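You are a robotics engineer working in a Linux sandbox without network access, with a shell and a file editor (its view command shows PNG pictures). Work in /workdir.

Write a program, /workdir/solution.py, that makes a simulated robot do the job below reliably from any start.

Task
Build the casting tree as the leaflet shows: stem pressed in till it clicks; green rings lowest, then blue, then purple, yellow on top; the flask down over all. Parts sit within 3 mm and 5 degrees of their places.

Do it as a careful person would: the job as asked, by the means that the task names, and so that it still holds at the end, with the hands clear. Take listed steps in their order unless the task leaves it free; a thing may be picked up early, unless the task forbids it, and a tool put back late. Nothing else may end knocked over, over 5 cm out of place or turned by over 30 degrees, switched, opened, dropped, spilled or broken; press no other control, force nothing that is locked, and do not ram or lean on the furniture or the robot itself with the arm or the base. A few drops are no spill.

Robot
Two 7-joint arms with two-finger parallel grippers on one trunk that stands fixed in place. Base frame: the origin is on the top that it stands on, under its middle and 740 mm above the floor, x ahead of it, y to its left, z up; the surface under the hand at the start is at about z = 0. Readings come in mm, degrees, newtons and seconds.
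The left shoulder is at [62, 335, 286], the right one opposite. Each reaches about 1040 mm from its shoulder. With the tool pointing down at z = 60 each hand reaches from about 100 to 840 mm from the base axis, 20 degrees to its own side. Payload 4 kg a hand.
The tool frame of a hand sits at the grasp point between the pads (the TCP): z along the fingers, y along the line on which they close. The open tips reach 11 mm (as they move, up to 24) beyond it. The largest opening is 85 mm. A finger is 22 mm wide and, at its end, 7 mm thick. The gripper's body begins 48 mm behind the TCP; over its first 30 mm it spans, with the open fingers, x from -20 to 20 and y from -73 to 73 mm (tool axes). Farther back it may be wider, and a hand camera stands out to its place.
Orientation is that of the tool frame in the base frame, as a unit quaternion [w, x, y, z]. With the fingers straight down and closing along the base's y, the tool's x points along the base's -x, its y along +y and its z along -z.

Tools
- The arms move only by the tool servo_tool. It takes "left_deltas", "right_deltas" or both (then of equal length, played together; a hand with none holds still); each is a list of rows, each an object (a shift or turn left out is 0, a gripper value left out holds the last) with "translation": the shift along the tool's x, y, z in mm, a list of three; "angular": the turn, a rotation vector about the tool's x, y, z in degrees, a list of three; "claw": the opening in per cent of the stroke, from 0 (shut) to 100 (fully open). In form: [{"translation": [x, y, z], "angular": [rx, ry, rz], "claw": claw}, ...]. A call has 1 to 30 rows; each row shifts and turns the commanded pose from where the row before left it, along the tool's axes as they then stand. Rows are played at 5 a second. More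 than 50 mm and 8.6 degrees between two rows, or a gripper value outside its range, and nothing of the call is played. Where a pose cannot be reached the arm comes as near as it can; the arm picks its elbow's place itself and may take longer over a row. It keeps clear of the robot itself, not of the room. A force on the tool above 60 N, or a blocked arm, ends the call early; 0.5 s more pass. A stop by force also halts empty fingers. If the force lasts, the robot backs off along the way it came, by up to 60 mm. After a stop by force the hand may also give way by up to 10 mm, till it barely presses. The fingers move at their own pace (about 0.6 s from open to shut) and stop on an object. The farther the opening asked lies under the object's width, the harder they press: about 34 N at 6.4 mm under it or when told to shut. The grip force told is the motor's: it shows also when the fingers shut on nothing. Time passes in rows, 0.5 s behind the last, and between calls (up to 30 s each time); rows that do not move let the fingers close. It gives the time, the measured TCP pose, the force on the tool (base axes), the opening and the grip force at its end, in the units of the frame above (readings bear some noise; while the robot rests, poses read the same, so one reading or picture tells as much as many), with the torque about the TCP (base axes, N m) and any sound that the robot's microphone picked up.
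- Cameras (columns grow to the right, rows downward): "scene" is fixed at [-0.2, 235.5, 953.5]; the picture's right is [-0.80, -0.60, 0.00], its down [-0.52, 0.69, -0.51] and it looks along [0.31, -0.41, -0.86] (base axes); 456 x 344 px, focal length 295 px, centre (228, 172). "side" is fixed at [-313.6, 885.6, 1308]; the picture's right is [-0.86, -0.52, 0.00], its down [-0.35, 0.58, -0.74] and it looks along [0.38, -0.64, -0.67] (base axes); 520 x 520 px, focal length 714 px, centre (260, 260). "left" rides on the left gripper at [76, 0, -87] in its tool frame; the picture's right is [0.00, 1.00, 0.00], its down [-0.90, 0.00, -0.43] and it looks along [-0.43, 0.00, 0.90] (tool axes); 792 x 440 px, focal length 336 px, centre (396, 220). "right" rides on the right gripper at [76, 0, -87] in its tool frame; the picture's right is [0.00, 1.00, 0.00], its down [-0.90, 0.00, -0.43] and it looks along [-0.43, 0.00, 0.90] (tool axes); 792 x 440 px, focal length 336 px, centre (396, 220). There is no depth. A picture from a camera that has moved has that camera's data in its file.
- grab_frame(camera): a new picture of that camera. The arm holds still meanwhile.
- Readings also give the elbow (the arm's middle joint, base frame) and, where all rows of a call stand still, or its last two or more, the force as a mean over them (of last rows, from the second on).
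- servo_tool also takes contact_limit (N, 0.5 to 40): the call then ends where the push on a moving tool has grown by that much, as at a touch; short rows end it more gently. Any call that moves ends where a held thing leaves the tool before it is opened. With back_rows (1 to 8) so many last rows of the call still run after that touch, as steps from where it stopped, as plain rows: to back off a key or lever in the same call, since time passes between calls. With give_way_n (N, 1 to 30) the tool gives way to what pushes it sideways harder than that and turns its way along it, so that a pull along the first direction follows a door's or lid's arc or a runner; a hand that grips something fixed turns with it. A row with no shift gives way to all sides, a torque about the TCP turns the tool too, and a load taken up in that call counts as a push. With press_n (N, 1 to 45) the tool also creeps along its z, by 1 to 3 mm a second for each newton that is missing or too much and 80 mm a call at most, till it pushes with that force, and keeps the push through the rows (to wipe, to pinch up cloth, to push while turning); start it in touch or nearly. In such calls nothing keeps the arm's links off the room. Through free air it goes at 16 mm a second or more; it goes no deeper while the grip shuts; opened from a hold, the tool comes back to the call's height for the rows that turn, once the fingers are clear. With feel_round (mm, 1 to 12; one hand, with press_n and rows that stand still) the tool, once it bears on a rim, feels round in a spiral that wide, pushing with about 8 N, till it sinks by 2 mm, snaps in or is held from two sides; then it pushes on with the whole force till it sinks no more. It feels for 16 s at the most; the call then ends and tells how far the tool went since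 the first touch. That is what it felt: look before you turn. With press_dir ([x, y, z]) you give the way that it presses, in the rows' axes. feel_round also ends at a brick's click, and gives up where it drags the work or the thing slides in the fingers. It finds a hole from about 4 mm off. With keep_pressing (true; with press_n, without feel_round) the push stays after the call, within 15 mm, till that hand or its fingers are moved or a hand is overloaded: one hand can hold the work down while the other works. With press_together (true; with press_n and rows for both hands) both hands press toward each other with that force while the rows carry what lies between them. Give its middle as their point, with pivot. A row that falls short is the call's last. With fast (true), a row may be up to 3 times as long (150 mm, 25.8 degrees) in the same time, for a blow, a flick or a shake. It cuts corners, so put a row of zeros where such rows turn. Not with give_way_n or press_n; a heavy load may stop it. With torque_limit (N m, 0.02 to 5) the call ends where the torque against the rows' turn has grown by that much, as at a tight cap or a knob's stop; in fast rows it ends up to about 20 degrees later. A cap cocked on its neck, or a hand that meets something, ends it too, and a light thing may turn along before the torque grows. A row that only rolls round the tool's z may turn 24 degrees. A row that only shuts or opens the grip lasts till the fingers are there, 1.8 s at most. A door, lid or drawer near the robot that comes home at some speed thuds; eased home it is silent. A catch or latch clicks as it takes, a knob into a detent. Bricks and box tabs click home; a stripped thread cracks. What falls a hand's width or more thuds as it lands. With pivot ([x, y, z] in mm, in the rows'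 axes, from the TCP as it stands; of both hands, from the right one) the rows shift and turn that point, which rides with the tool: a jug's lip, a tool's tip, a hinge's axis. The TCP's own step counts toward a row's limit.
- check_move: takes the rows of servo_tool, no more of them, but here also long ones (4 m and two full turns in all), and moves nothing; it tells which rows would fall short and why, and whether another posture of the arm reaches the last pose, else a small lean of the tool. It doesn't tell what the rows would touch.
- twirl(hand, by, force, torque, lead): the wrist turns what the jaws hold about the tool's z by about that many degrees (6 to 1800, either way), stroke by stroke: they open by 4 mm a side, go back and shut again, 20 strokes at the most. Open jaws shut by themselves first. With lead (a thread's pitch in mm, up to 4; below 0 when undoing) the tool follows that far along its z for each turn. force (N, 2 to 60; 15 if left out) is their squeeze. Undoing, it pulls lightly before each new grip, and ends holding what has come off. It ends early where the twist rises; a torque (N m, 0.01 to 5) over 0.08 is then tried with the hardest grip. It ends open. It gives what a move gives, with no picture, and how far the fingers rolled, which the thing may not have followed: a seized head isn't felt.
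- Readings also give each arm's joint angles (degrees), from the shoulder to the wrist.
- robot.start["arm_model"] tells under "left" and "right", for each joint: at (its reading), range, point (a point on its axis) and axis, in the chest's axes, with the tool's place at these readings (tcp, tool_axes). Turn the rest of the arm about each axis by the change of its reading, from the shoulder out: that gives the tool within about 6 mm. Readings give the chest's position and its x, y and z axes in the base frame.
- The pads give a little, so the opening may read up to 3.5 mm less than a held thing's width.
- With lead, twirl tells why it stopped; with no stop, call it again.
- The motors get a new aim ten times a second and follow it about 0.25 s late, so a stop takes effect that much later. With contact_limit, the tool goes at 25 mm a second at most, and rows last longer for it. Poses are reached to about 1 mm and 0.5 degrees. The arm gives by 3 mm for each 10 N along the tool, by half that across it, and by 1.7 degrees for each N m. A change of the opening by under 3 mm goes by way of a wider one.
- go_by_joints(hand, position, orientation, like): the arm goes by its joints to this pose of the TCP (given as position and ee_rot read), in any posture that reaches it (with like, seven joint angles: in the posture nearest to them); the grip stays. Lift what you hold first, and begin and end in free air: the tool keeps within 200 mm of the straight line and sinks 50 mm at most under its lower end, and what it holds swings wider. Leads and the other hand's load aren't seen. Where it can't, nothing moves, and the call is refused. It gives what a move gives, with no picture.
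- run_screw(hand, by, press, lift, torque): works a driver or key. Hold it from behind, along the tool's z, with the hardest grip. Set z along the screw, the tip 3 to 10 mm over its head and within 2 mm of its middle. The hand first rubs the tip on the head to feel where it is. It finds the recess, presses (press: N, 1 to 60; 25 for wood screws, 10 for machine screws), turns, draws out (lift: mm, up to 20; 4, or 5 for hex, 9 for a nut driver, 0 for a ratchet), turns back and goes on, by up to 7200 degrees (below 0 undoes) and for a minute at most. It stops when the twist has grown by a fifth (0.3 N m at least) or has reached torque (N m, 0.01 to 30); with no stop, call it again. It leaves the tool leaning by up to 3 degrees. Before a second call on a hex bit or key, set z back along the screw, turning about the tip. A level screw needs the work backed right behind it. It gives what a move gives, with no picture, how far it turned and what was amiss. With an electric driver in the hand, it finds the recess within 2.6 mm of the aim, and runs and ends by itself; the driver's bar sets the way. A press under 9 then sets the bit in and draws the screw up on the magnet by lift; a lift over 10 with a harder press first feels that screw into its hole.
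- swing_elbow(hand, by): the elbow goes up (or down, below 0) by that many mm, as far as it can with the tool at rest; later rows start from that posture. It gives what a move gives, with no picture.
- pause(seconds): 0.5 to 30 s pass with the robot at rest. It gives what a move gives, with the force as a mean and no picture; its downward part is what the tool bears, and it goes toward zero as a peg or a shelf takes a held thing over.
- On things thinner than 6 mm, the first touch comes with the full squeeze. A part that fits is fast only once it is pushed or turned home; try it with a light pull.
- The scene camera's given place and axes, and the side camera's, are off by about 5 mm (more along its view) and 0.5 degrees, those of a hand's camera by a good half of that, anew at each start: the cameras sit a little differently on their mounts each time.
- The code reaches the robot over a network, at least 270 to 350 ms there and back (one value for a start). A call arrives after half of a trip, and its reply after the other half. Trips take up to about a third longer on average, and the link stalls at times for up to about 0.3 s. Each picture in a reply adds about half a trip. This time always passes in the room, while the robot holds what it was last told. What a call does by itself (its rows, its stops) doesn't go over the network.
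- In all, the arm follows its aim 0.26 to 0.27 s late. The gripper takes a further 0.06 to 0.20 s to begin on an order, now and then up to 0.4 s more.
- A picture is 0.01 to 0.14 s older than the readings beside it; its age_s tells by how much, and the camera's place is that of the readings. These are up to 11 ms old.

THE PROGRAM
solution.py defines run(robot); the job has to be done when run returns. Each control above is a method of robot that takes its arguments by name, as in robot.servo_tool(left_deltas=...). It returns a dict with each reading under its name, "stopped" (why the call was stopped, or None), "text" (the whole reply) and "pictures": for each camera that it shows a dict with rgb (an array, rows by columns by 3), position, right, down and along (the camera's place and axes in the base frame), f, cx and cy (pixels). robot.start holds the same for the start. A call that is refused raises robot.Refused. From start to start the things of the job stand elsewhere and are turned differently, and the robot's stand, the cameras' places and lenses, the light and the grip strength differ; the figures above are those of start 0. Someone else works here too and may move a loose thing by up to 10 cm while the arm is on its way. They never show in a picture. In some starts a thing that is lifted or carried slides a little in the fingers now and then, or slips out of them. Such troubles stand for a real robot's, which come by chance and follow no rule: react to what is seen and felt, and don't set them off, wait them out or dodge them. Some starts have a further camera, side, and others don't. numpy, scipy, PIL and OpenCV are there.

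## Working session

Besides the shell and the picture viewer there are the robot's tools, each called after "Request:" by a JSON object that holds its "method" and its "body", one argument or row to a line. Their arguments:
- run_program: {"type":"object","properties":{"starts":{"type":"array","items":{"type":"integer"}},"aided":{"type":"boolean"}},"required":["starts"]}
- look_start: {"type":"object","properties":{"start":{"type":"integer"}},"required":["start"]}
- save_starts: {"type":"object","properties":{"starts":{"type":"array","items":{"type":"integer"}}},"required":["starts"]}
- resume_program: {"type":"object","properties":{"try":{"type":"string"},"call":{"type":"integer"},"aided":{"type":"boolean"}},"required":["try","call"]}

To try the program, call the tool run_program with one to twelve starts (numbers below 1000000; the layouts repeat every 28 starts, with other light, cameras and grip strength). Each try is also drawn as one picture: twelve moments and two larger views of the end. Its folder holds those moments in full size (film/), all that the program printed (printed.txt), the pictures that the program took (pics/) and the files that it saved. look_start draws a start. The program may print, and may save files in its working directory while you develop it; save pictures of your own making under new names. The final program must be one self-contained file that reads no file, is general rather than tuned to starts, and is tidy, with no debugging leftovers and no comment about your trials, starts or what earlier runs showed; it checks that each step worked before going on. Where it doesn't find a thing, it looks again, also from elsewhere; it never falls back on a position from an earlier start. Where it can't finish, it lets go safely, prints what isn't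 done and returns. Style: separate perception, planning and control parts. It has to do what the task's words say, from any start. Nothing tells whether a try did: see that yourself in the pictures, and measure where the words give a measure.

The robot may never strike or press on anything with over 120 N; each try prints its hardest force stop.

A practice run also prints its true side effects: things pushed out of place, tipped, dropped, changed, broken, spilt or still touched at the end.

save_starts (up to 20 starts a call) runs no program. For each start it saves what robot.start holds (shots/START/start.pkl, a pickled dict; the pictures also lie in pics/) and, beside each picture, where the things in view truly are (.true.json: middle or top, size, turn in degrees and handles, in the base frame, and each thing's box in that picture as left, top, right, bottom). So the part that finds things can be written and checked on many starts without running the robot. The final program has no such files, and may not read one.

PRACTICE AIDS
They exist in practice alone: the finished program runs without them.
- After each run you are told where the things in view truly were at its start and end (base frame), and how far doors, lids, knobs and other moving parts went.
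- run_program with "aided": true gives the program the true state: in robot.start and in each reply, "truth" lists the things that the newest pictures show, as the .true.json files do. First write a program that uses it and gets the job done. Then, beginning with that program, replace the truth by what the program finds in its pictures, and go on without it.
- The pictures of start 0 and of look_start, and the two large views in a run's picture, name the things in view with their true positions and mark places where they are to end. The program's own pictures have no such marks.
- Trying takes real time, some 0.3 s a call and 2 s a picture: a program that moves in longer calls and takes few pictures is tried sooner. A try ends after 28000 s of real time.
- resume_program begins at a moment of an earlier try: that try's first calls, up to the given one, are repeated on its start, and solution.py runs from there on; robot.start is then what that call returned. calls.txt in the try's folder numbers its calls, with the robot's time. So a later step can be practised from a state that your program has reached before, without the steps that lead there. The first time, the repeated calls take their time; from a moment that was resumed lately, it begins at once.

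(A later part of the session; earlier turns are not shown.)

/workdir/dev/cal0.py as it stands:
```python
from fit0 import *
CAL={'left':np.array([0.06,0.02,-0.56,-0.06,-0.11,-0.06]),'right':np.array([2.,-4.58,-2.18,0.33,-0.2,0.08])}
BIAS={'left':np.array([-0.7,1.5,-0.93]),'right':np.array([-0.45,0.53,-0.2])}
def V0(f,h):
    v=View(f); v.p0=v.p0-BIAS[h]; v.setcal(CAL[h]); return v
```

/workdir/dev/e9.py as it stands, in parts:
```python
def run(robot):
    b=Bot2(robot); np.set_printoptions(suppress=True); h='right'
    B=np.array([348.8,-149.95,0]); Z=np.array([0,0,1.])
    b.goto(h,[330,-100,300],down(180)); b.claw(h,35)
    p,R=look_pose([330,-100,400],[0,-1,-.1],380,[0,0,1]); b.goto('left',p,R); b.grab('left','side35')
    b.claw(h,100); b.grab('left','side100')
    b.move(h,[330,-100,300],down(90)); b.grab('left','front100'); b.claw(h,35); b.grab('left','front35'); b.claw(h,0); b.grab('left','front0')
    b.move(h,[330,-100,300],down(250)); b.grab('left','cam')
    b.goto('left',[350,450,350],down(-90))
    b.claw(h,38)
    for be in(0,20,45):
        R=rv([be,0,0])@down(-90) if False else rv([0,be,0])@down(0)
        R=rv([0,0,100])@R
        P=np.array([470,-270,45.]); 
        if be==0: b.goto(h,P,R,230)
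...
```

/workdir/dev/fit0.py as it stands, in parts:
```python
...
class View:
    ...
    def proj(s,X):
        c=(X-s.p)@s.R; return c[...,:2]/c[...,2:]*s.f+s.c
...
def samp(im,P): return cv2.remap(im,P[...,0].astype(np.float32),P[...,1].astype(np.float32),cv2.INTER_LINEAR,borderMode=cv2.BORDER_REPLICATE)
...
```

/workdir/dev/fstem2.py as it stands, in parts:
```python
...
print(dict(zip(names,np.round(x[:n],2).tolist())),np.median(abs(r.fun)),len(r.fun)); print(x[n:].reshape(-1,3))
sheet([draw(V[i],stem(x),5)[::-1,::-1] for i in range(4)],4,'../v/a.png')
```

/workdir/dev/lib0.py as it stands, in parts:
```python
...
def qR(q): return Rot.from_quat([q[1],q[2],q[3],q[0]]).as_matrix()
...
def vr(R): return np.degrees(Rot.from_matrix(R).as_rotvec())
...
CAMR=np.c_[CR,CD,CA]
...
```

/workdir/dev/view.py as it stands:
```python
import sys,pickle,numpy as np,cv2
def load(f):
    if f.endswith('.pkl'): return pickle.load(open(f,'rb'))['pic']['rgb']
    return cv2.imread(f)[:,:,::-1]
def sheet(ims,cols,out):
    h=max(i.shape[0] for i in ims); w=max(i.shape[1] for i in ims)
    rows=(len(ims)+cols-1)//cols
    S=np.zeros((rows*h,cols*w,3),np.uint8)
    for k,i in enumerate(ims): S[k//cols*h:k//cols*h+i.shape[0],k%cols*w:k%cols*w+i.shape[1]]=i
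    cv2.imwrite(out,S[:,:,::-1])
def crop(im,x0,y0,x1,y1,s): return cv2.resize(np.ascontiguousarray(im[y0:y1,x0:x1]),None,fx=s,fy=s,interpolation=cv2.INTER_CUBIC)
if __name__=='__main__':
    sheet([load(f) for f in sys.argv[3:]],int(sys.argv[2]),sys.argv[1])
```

View /workdir/v/a.png

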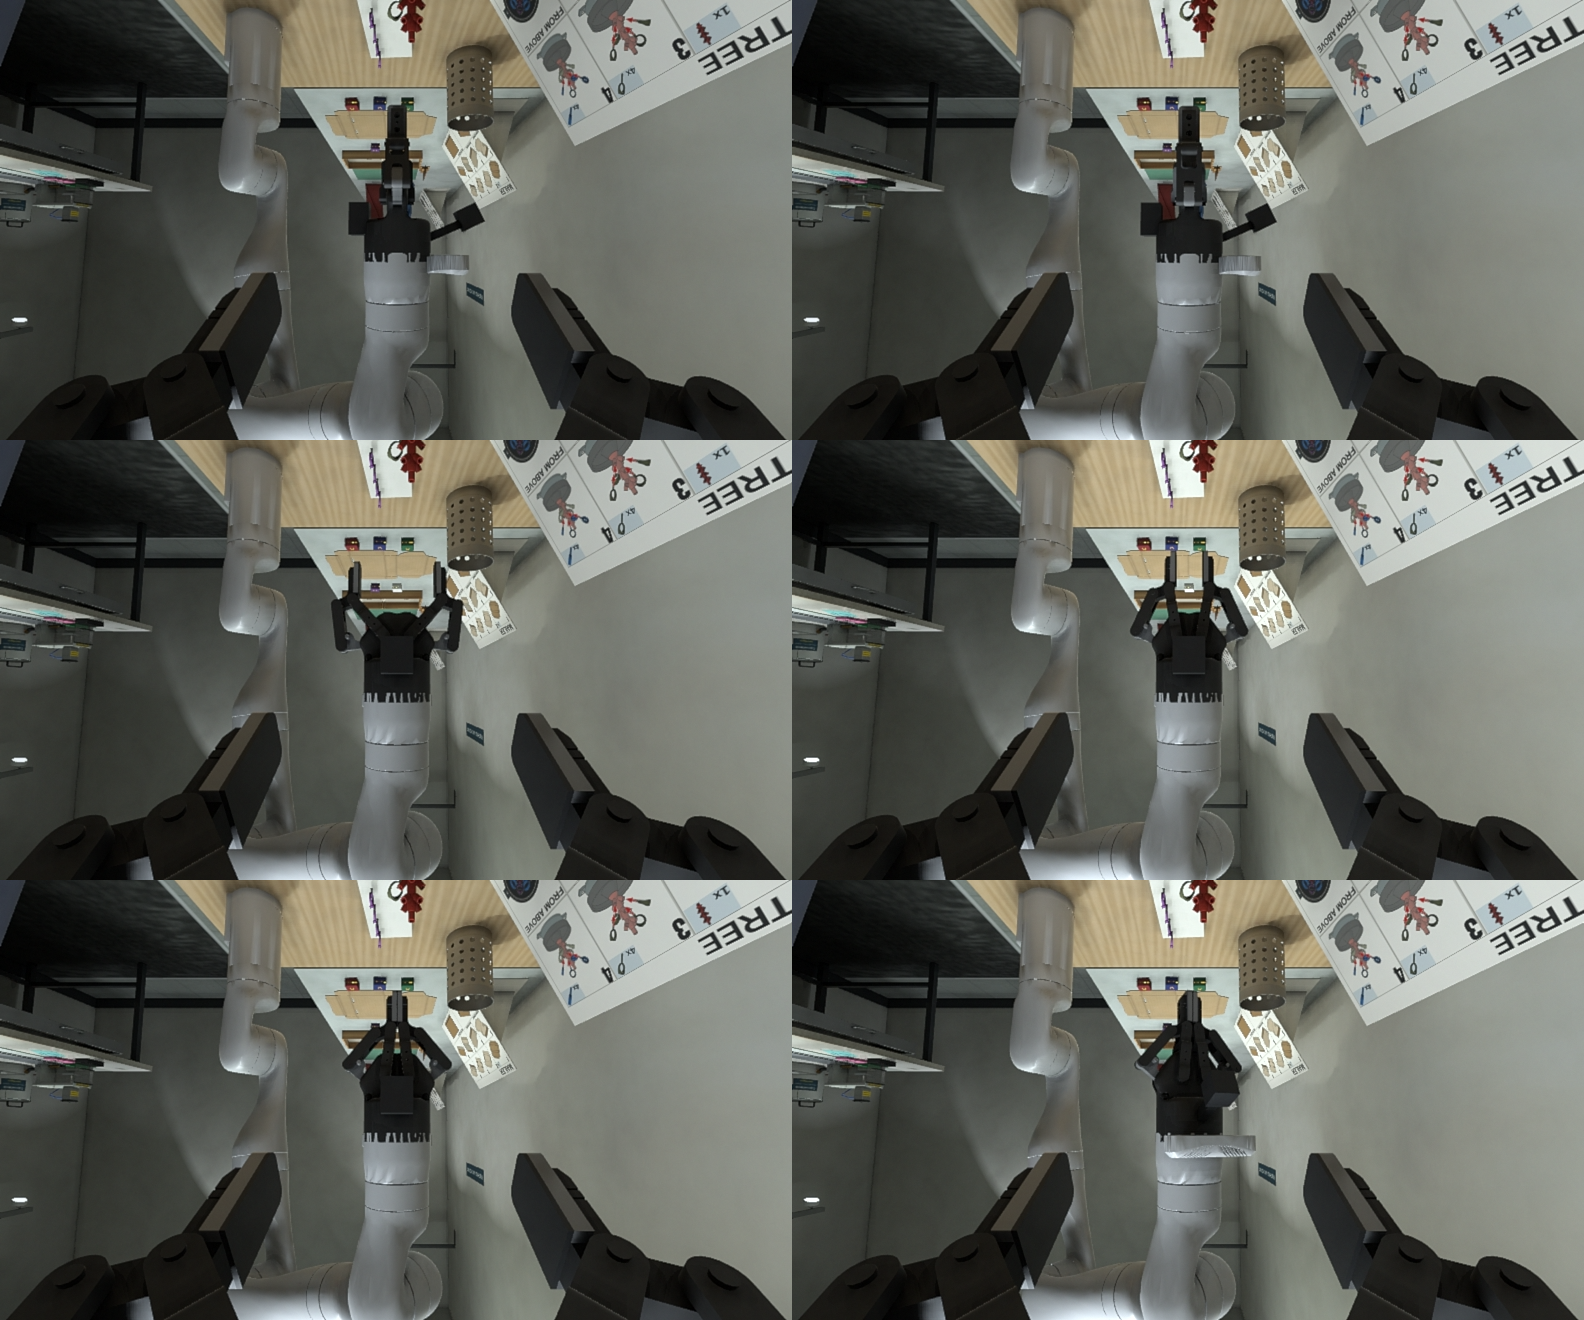

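View /workdir/v/b.png

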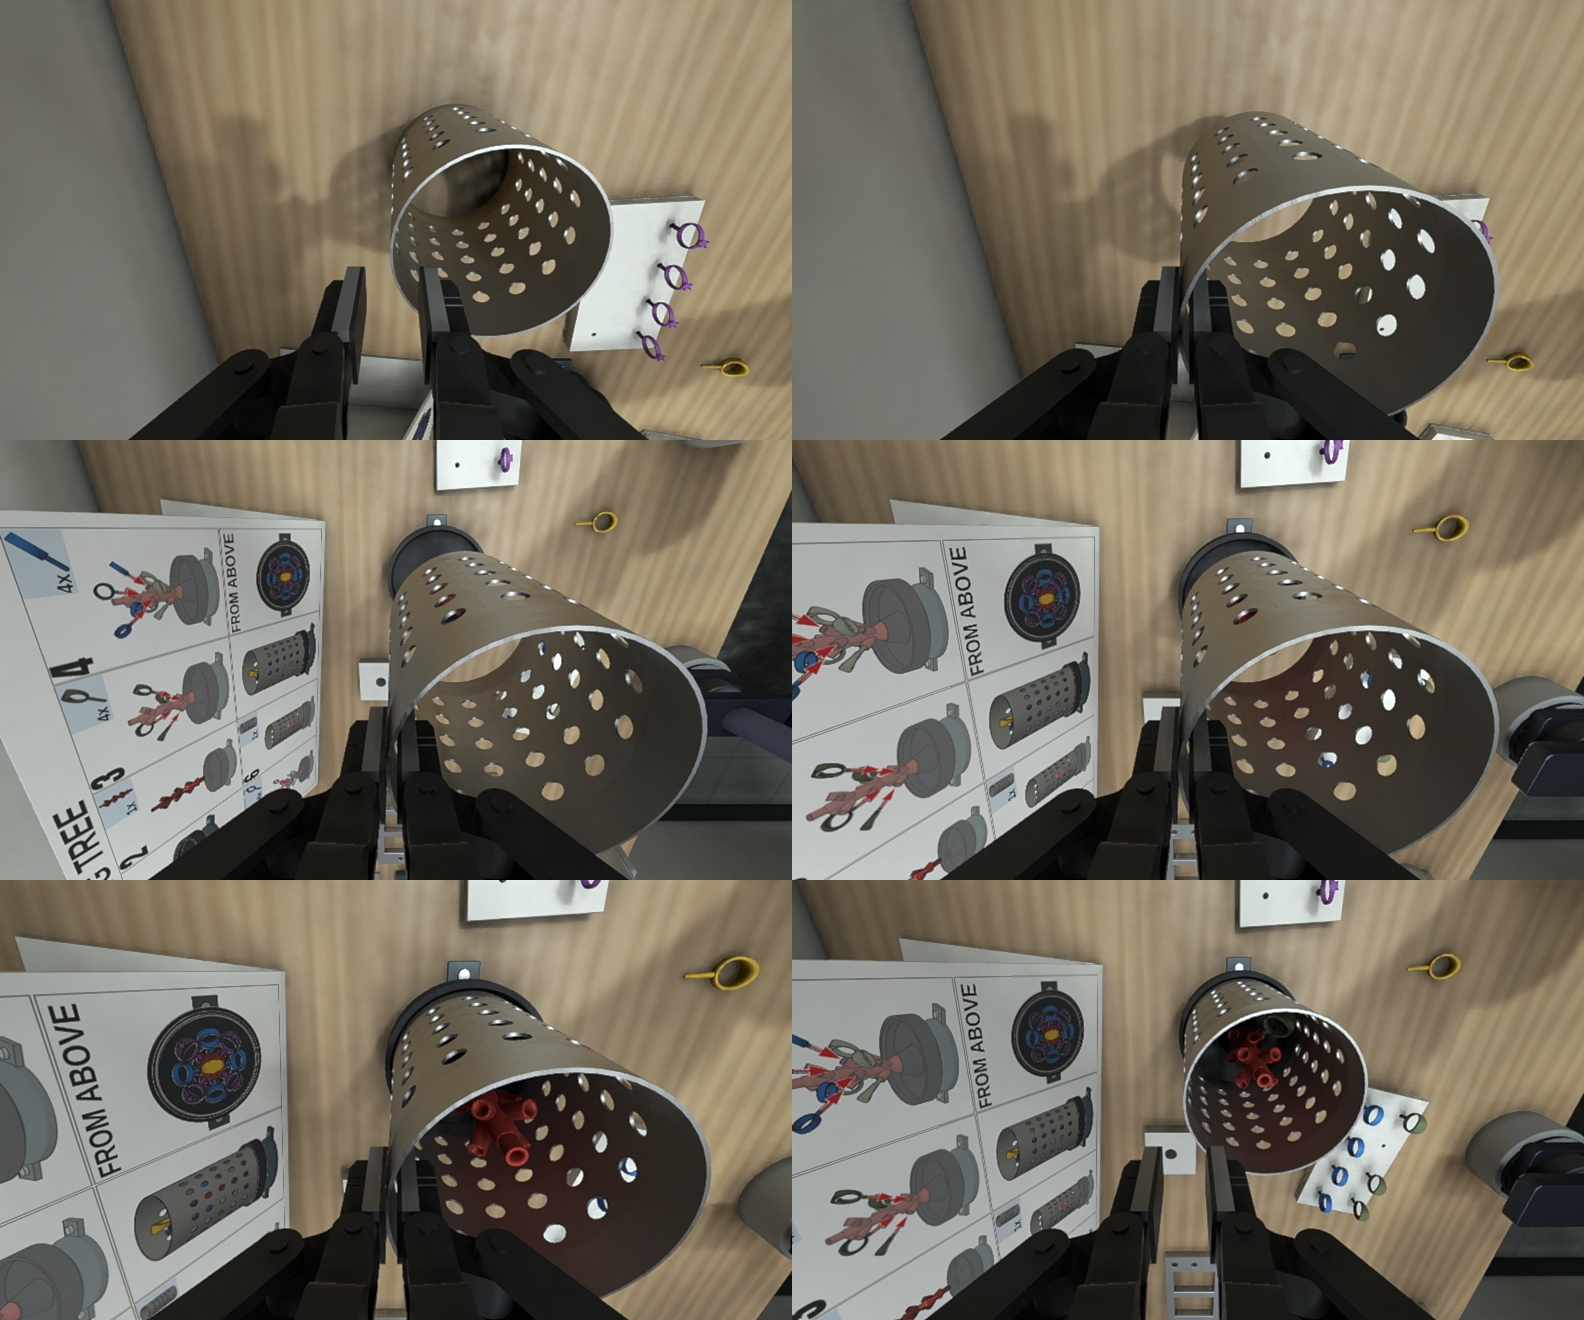

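```bash
cd /workdir/dev; cat > hand.py <<'EOF'
from cal0 import *
from view import sheet
D='../runs/012_start0/'
def ortho(n,ax,off=0):
    v=V0(D+n+'.pkl','left'); p=np.array(v.last['right_position']); R=qR(v.last['right_ee_rot'])
    a=np.arange(-110,110.01,.4); z=np.arange(-230,40.01,.4); X=np.zeros((len(z),len(a),3)); X[...,ax]=a[None]; X[...,2]=z[:,None]; X[...,1-ax]=off
    im=samp(v.rgb,v.proj(X@R.T+p)); im=(255*(im/255.)**.5).astype(np.uint8)
    for k in range(-100,101,20): im[::5,int((k+110)/.4)]=(0,255,0); cv2.putText(im,str(k),(int((k+110)/.4)-12,12),0,.4,(255,255,0))
    for k in range(-220,40,20): im[int((k+230)/.4),::5]=(0,255,0); cv2.putText(im,str(k),(0,int((k+230)/.4)),0,.4,(255,255,0))
    print(n,R.T@(v.p-p))
    return im
sheet([ortho('side35',0),ortho('side35',0,-30),ortho('front35',1),ortho('front0',1),ortho('front100',1),ortho('cam',1,70)],3,'../v/a.png')
EOF
python hand.py
```

```text
side35 [   1.34 -377.95 -137.9 ]
side35 [   1.34 -377.95 -137.9 ]
front35 [-378.16   -1.73 -138.24]
front0 [-378.06   -1.73 -138.24]
front100 [-378.35   -1.38 -137.6 ]
cam [ 354.76 -128.67 -138.75]
```

View /workdir/v/a.png

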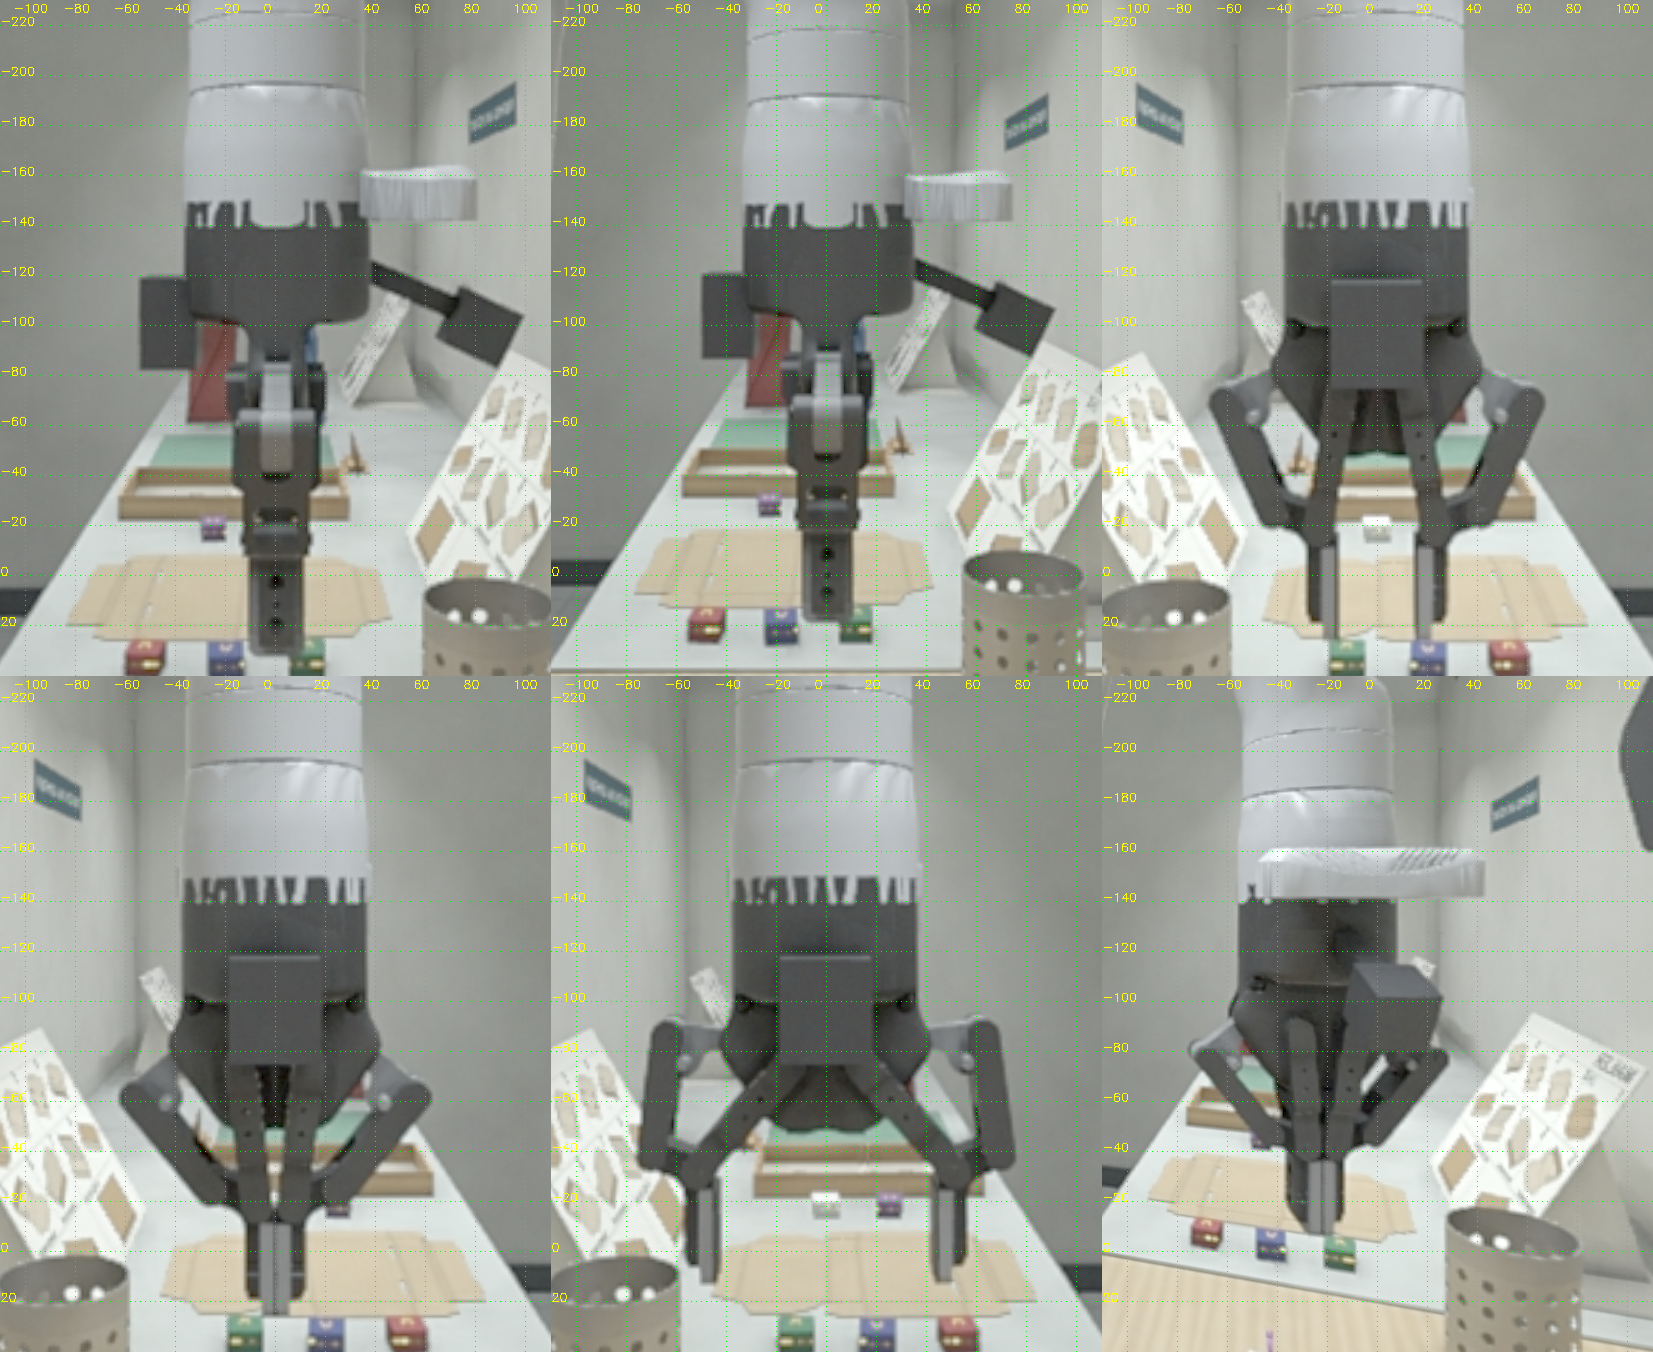

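```bash
cd /workdir/dev; cat > top.py <<'EOF'
from cal0 import *
from view import sheet
import glob
def top(v,c,z,half,res,step):
    a=np.arange(-half,half+.001,res); X=np.stack(np.broadcast_arrays(c[0]-a[:,None],c[1]-a[None,:],z),-1); im=samp(v.rgb,v.proj(X)); im=(255*(im/255.)**.6).astype(np.uint8)
    for k in np.arange(-half,half+1,step):
        j=min(int((k+half)/res),len(a)-1); im[j,::6]=(0,255,0); im[::6,j]=(0,255,0); cv2.putText(im,str(int(c[0]-k)),(0,j),0,.4,(255,255,0)); cv2.putText(im,str(int(c[1]-k)),(j,12),0,.4,(255,255,0))
    return im
if __name__=='__main__':
    L=[V0(f,'left') for f in sorted(glob.glob('../runs/007_start0/l[0-9]*.pkl'))]; R=[V0(f,'right') for f in sorted(glob.glob('../runs/007_start0/r[0-9]*.pkl'))]
    V=[v for v in L+R if 20<v.proj(np.array([-40,0,100.]))[0]<770 and 20<v.proj(np.array([-40,0,100.]))[1]<400]
    print([v.p.round() for v in V])
    V=V[:3]
    sheet([top(v,[0,0],z,200,.8,50) for z in(0,100) for v in V]+[top(V0('../runs/009_start0/f0.pkl','right'),[492,-448],152,60,.24,10),top(V0('../runs/010_start0/t1.pkl','right'),[349,-150],4,100,.4,20),top(V0('../runs/009_start0/f3.pkl','right'),[349,-150],4,100,.4,20)],3,'../v/a.png')
EOF
python top.py
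```

```text
[array([ 379., -304.,  393.]), array([ 378., -406.,  350.])]
```

View /workdir/v/a.png

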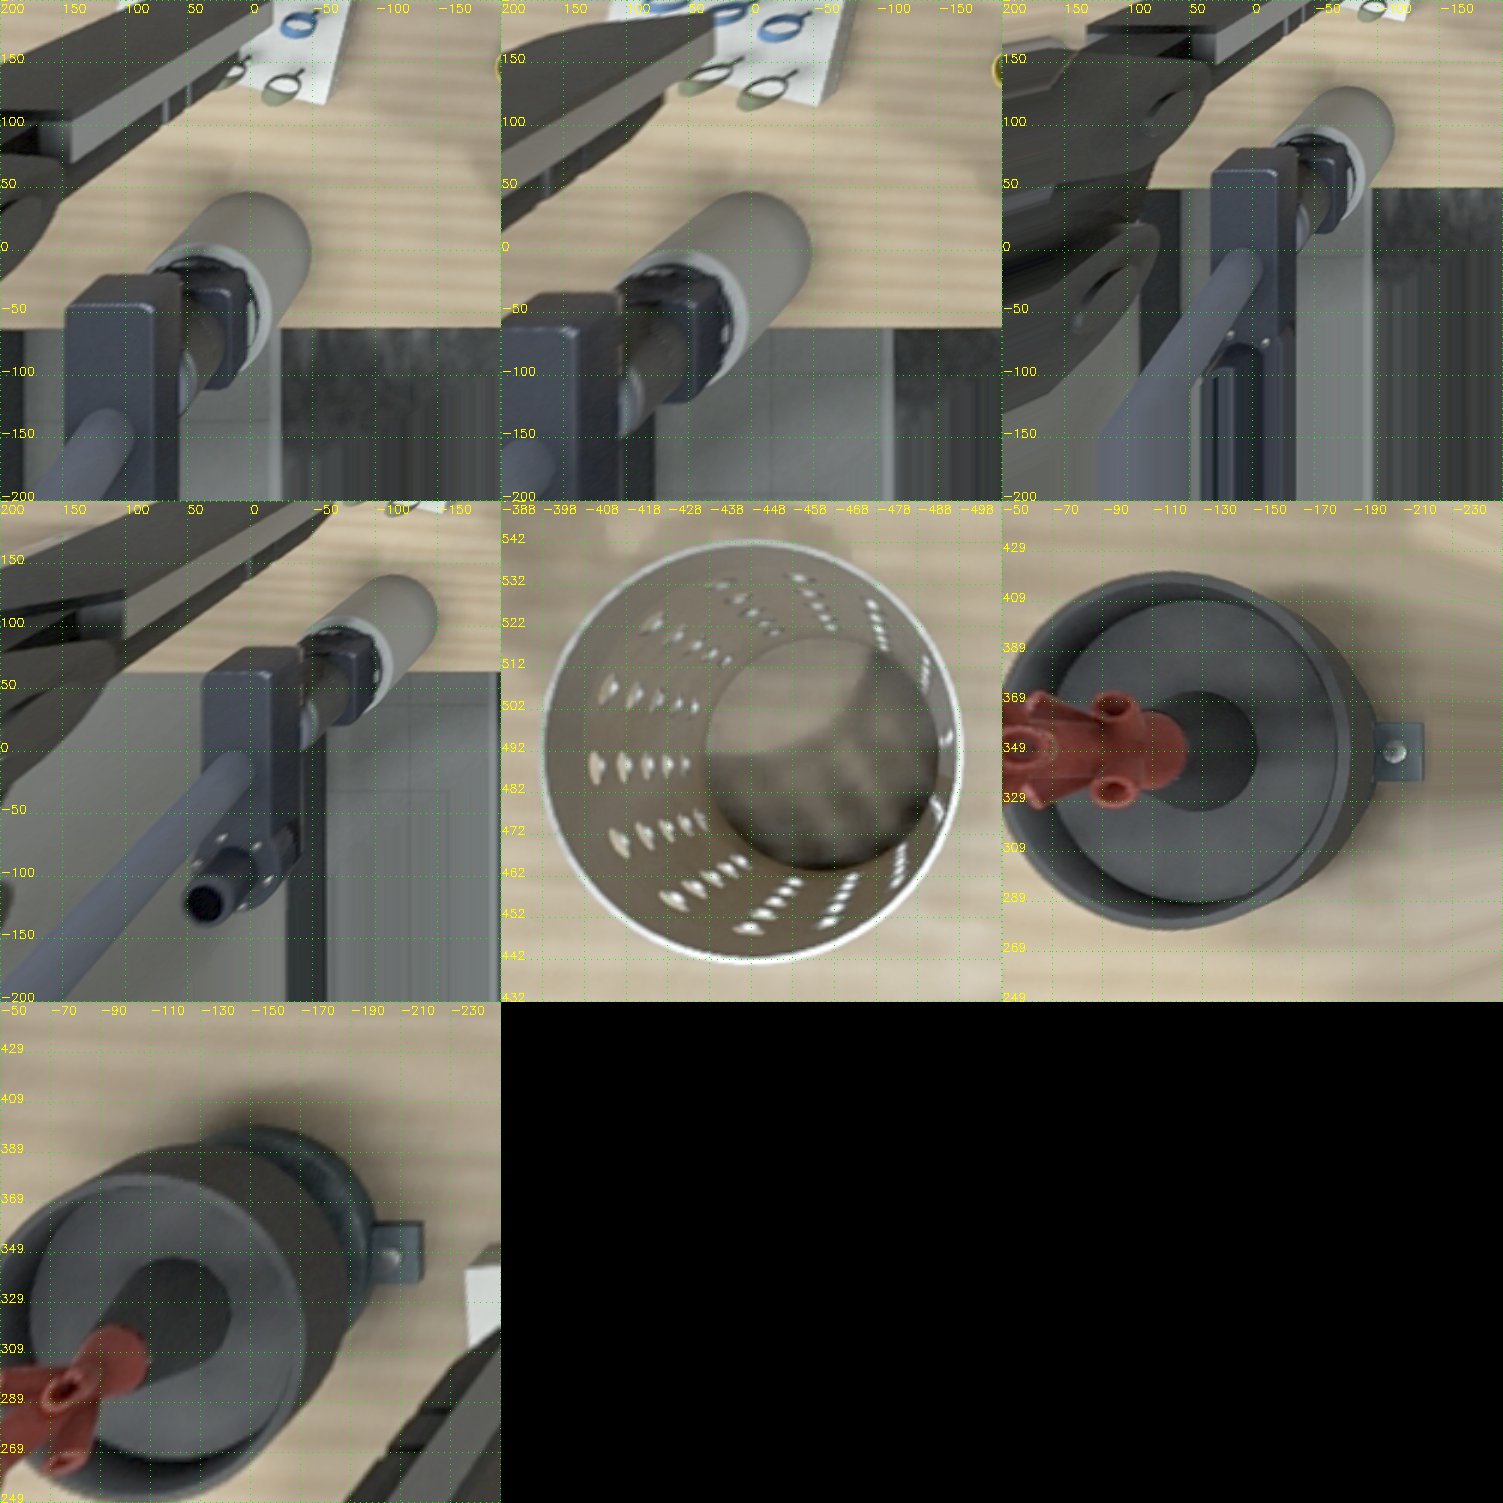

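```bash
cd /workdir/dev; python - <<'EOF'
from lib0 import *
np.set_printoptions(suppress=True,precision=2,linewidth=200)
for s in range(0,28,2):
    d=pickle.load(open(f'../shots/{s}/start.pkl','rb')); o=[s]
    for h in('left','right'):
        P=d['pictures'][h]; R=qR(d[h+'_ee_rot']); Rc=np.c_[P['right'],P['down'],P['along']]
        o+=[R.T@(P['position']-np.array(d[h+'_position'])),vr(CAMR.T@R.T@Rc),round(P['f'],1),P['rgb'].shape[:2],np.array(d[h+'_position']).round()]
    print(*o,d['chest position'],d['arm_model']['left']['point'][1])
print(d['arm_model']['right']); print(d['pictures']['left'].keys())
EOF
```

```text
0 [ 77.1   1.5 -86. ] [-0.    0.07 -0.07] 335.6 (440, 792) [460.   7. 367.] [ 76.5   0.2 -86.6] [-0.    0.06 -0.06] 335.6 (440, 792) [ 435. -614.  312.] [0.0, 0.0, 285.8] [62.4, 334.8, 0.0]
2 [ 77.5    0.95 -86.  ] [-0.13 -0.14  0.13] 335.6 (440, 792) [543.   8. 304.] [ 76.93   0.1  -86.65] [-0.08 -0.1   0.1 ] 335.6 (440, 792) [ 399. -370.  348.] [-0.1, -0.1, 285.7] [62.6, 334.7, 0.0]
4 [ 77.   -1.1 -86. ] [-0.01 -0.09  0.06] 335.6 (440, 792) [418. 190. 281.] [ 76.5  -0.5 -86.6] [-0.05 -0.12  0.05] 335.6 (440, 792) [ 440. -133.  266.] [-0.0, -0.0, 286.0] [59.9, 335.4, 0.0]
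6 [ 76.3   1.1 -86.2] [-0.07 -0.02 -0.1 ] 335.6 (440, 792) [403. 221. 300.] [ 76.5   0.6 -86.6] [-0.09 -0.02 -0.08] 335.6 (440, 792) [ 428. -169.  276.] [-0.1, -0.2, 285.8] [56.9, 334.4, 0.0]
8 [ 75.03  -0.8  -86.35] [-0.08 -0.06  0.04] 335.6 (440, 792) [536. 407. 304.] [ 75.73  -0.6  -86.75] [-0.13 -0.02  0.05] 335.6 (440, 792) [ 434. -152.  270.] [-0.0, 0.0, 285.8] [62.5, 334.8, 0.0]
10 [ 76.9   0.8 -86.6] [-0.1  -0.02  0.07] 335.6 (440, 792) [536. 452. 301.] [ 76.6    0.47 -86.7 ] [-0.07 -0.08  0.07] 335.6 (440, 792) [374. -34. 352.] [0.1, -0.0, 285.9] [61.6, 335.1, 0.0]
12 [ 75.3   -0.35 -86.3 ] [-0.07  0.09  0.02] 335.6 (440, 792) [456.  62. 367.] [ 75.9  -0.2 -86.8] [-0.11  0.15 -0.06] 335.6 (440, 792) [ 442. -316.  289.] [0.1, -0.0, 285.8] [62.1, 335.0, 0.0]
14 [ 74.73  -0.25 -86.25] [-0.    0.    0.06] 335.6 (440, 792) [457. 294. 333.] [ 75.9   0.  -86.9] [-0.06  0.05  0.03] 335.6 (440, 792) [450. -95. 303.] [0.1, -0.1, 286.1] [63.9, 326.3, 0.0]
16 [ 76.6  -0.9 -86.2] [0.04 0.   0.08] 335.6 (440, 792) [451.  87. 271.] [ 76.43  -0.03 -86.65] [ 0.06 -0.06  0.05] 335.6 (440, 792) [ 410. -209.  364.] [-0.1, -0.0, 285.8] [61.3, 335.2, 0.0]
18 [ 76.9  -1.  -86.5] [-0.03  0.02 -0.04] 335.6 (440, 792) [418. 193. 321.] [ 76.6  -0.7 -86.9] [-0.04  0.05 -0.04] 335.6 (440, 792) [450. -92. 301.] [0.1, -0.1, 285.7] [59.7, 335.4, 0.0]
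20 [ 76.   -1.5 -86.4] [-0.03 -0.02 -0.05] 335.6 (440, 792) [435. 149. 355.] [ 76.5  -0.5 -86.6] [-0.07 -0.01 -0.  ] 335.6 (440, 792) [ 486. -243.  281.] [0.0, 0.1, 286.0] [60.3, 335.4, 0.0]
22 [ 77.1  -1.5 -86. ] [-0.02 -0.04 -0.05] 335.6 (440, 792) [456.  62. 364.] [ 76.4  -0.5 -86.6] [-0.03 -0.07 -0.07] 335.6 (440, 792) [ 468. -486.  326.] [0.0, -0.0, 285.8] [62.0, 335.0, 0.0]
24 [ 77.6  -0.9 -86.2] [-0.08  0.04 -0.03] 335.6 (440, 792) [431. 160. 282.] [ 76.7  -0.2 -86.5] [-0.14  0.07  0.01] 335.6 (440, 792) [ 482. -252.  267.] [0.1, 0.0, 285.8] [59.4, 335.3, 0.0]
26 [ 77.9    0.26 -85.9 ] [-0.11 -0.07 -0.01] 335.6 (440, 792) [428. 168. 327.] [ 76.7  -0.4 -86.7] [-0.11 -0.01 -0.11] 335.6 (440, 792) [ 500. -213.  273.] [-0.0, 0.2, 285.9] [60.3, 335.4, 0.0]
{'at': [-19.06, 31.59, -55.58, 84.53, 26.26, 77.66, 141.88], 'range': [[-175.0, 175.0], [-126.0, 126.0], [-175.0, 175.0], [2.0, 145.0], [-175.0, 175.0], [-117.0, 117.0], [-175.0, 175.0]], 'point': [[60.0, -330.0, -128.3], [58.2, -335.1, 0.0], [160.3, -377.1, 179.2], [261.4, -408.2, 361.2], [418.5, -277.6, 319.4], [499.8, -213.6, 296.8], [499.7, -213.4, 129.4]], 'axis': [[0.0, 0.0, 1.0], [0.3266, 0.9452, 0.0], [-0.4951, 0.1711, -0.8518], [-0.4796, 0.7637, 0.4321], [-0.7684, -0.6033, 0.2136], [-0.6176, 0.7865, -0.0002], [-0.0002, 0.0001, 1.0]], 'slides': [False, False, False, False, False, False, False], 'tcp': [499.8, -213.4, -12.7], 'tool_axes': [[-1.0, -0.0004, -0.0002], [-0.0004, 1.0, -0.0001], [0.0002, -0.0001, -1.0]]}
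dict_keys(['position', 'right', 'down', 'along', 'f', 'cx', 'cy', 'age_s', 'rgb'])
```

```bash
cd /workdir; df -h . | tail -1; ls runs/012_start0 runs/012_start0/pics | head -50; cat runs/012_start0/pics/*left.json | head -c 700; du -sh runs/012_start0/pics; python - <<'EOF'
import pickle,cv2,glob,numpy as np
d=pickle.load(open('/workdir/runs/012_start0/fout.pkl','rb')); f=sorted(glob.glob('/workdir/runs/012_start0/pics/*right.png'))[-1]
print(f,np.abs(cv2.imread(f)[:,:,::-1].astype(int)-d['pic']['rgb']).max()); print(d['reply']['truth'][:2]); print(d['last']['text'])
EOF
```

```text
/dev/vda        252G  1.8G   80G   3% /
runs/012_start0:
calls.txt
cam.pkl
fat.pkl
film
film.png
fin.pkl
flift.pkl
flow.pkl
fmid.pkl
fout.pkl
fover.pkl
fpre.pkl
front0.pkl
front100.pkl
front35.pkl
pics
printed.txt
side100.pkl
side35.pkl
solution.py

runs/012_start0/pics:
127_left.json
127_left.png
129_left.json
129_left.png
131_left.json
131_left.png
134_left.json
134_left.png
136_left.json
136_left.png
138_left.json
138_left.png
163_right.json
163_right.png
165_right.json
165_right.png
169_right.json
169_right.png
172_right.json
172_right.png
174_right.json
174_right.png
177_right.json
177_right.png
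194_right.json
194_right.png
197_right.json
{"position": [329.6, 279.0, 436.2], "right": [1.0, -0.0018, -0.0018], "down": [0.0015, -0.0942, 0.9956], "along": [-0.0019, -0.9955, -0.0942], "f": 335.6, "cx": 396.0, "cy": 220.0, "age_s": 0.118}{"position": [329.6, 279.0, 436.2], "right": [1.0, -0.0018, -0.0017], "down": [0.0015, -0.0942, 0.9955], "along": [-0.0019, -0.9955, -0.0942], "f": 335.6, "cx": 396.0, "cy": 220.0, "age_s": 0.116}{"position": [329.6, 279.1, 436.2], "right": [1.0, -0.0017, -0.0017], "down": [0.0015, -0.0942, 0.9955], "along": [-0.0018, -0.9955, -0.0942], "f": 335.6, "cx": 396.0, "cy": 220.0, "age_s": 0.135}{"position": [329.6, 279.1, 436.2], "right": [1.0, -0.0017, -0.0017], "down": [0.0015, -0.0943, 0.9955], "along"5.9M	runs/012_start0/pics
/workdir/runs/012_start0/pics/197_right.png 0
[{'name': 'signet ring pattern', 'centre': [184.0, 72.0, 26.0], 'size': [23.0, 11.0, 44.0], 'yaw': -97.0, 'tilt': 0, 'foot_top_z': [4.0, 48.0]}, {'name': 'signet ring pattern', 'centre': [174.0, 31.0, 26.0], 'size': [23.0, 11.0, 44.0], 'yaw': -109.0, 'tilt': 0, 'foot_top_z': [4.0, 48.0]}]
time: 275.1
left_position: [350.0, 450.0, 349.5]
left_ee_rot: [0.002, 0.707, 0.707, 0.001]
left_force: [0.4, 0.8, -1.0]
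left_mean force: [-0.04, -0.25, 0.08]
left_moment: [-0.01, -0.01, -0.02]
left_finger_gap: 85.2
left_grip_force: 0.1
left_joint angles: [-11.6, 0.0, 11.4, 98.7, -0.2, 81.2, -67.0]
left_elbow: [61.0, 334.7, 708.8]
right_position: [399.9, -150.0, 268.4]
right_ee_rot: [0.0, 0.708, -0.706, -0.001]
right_force: [-0.6, 0.8, -0.7]
right_mean force: [-0.52, -0.18, 0.94]
right_moment: [0.0, 0.03, 0.03]
right_finger_gap: 16.9
right_grip_force: 0.1
right_joint angles: [21.0, 13.2, -8.2, 99.0, 1.8, 68.0, -119.6]
right_elbow: [151.9, -302.5, 694.7]
right joints allow a turn about the tool's z of: [60.0, -360.0]
chest position: [0.0, 0.0, 285.8]
chest axes: [[1.0, 0.0, 0.0], [0.0, 1.0, 0.0], [0.0, 0.0, 1.0]]
```

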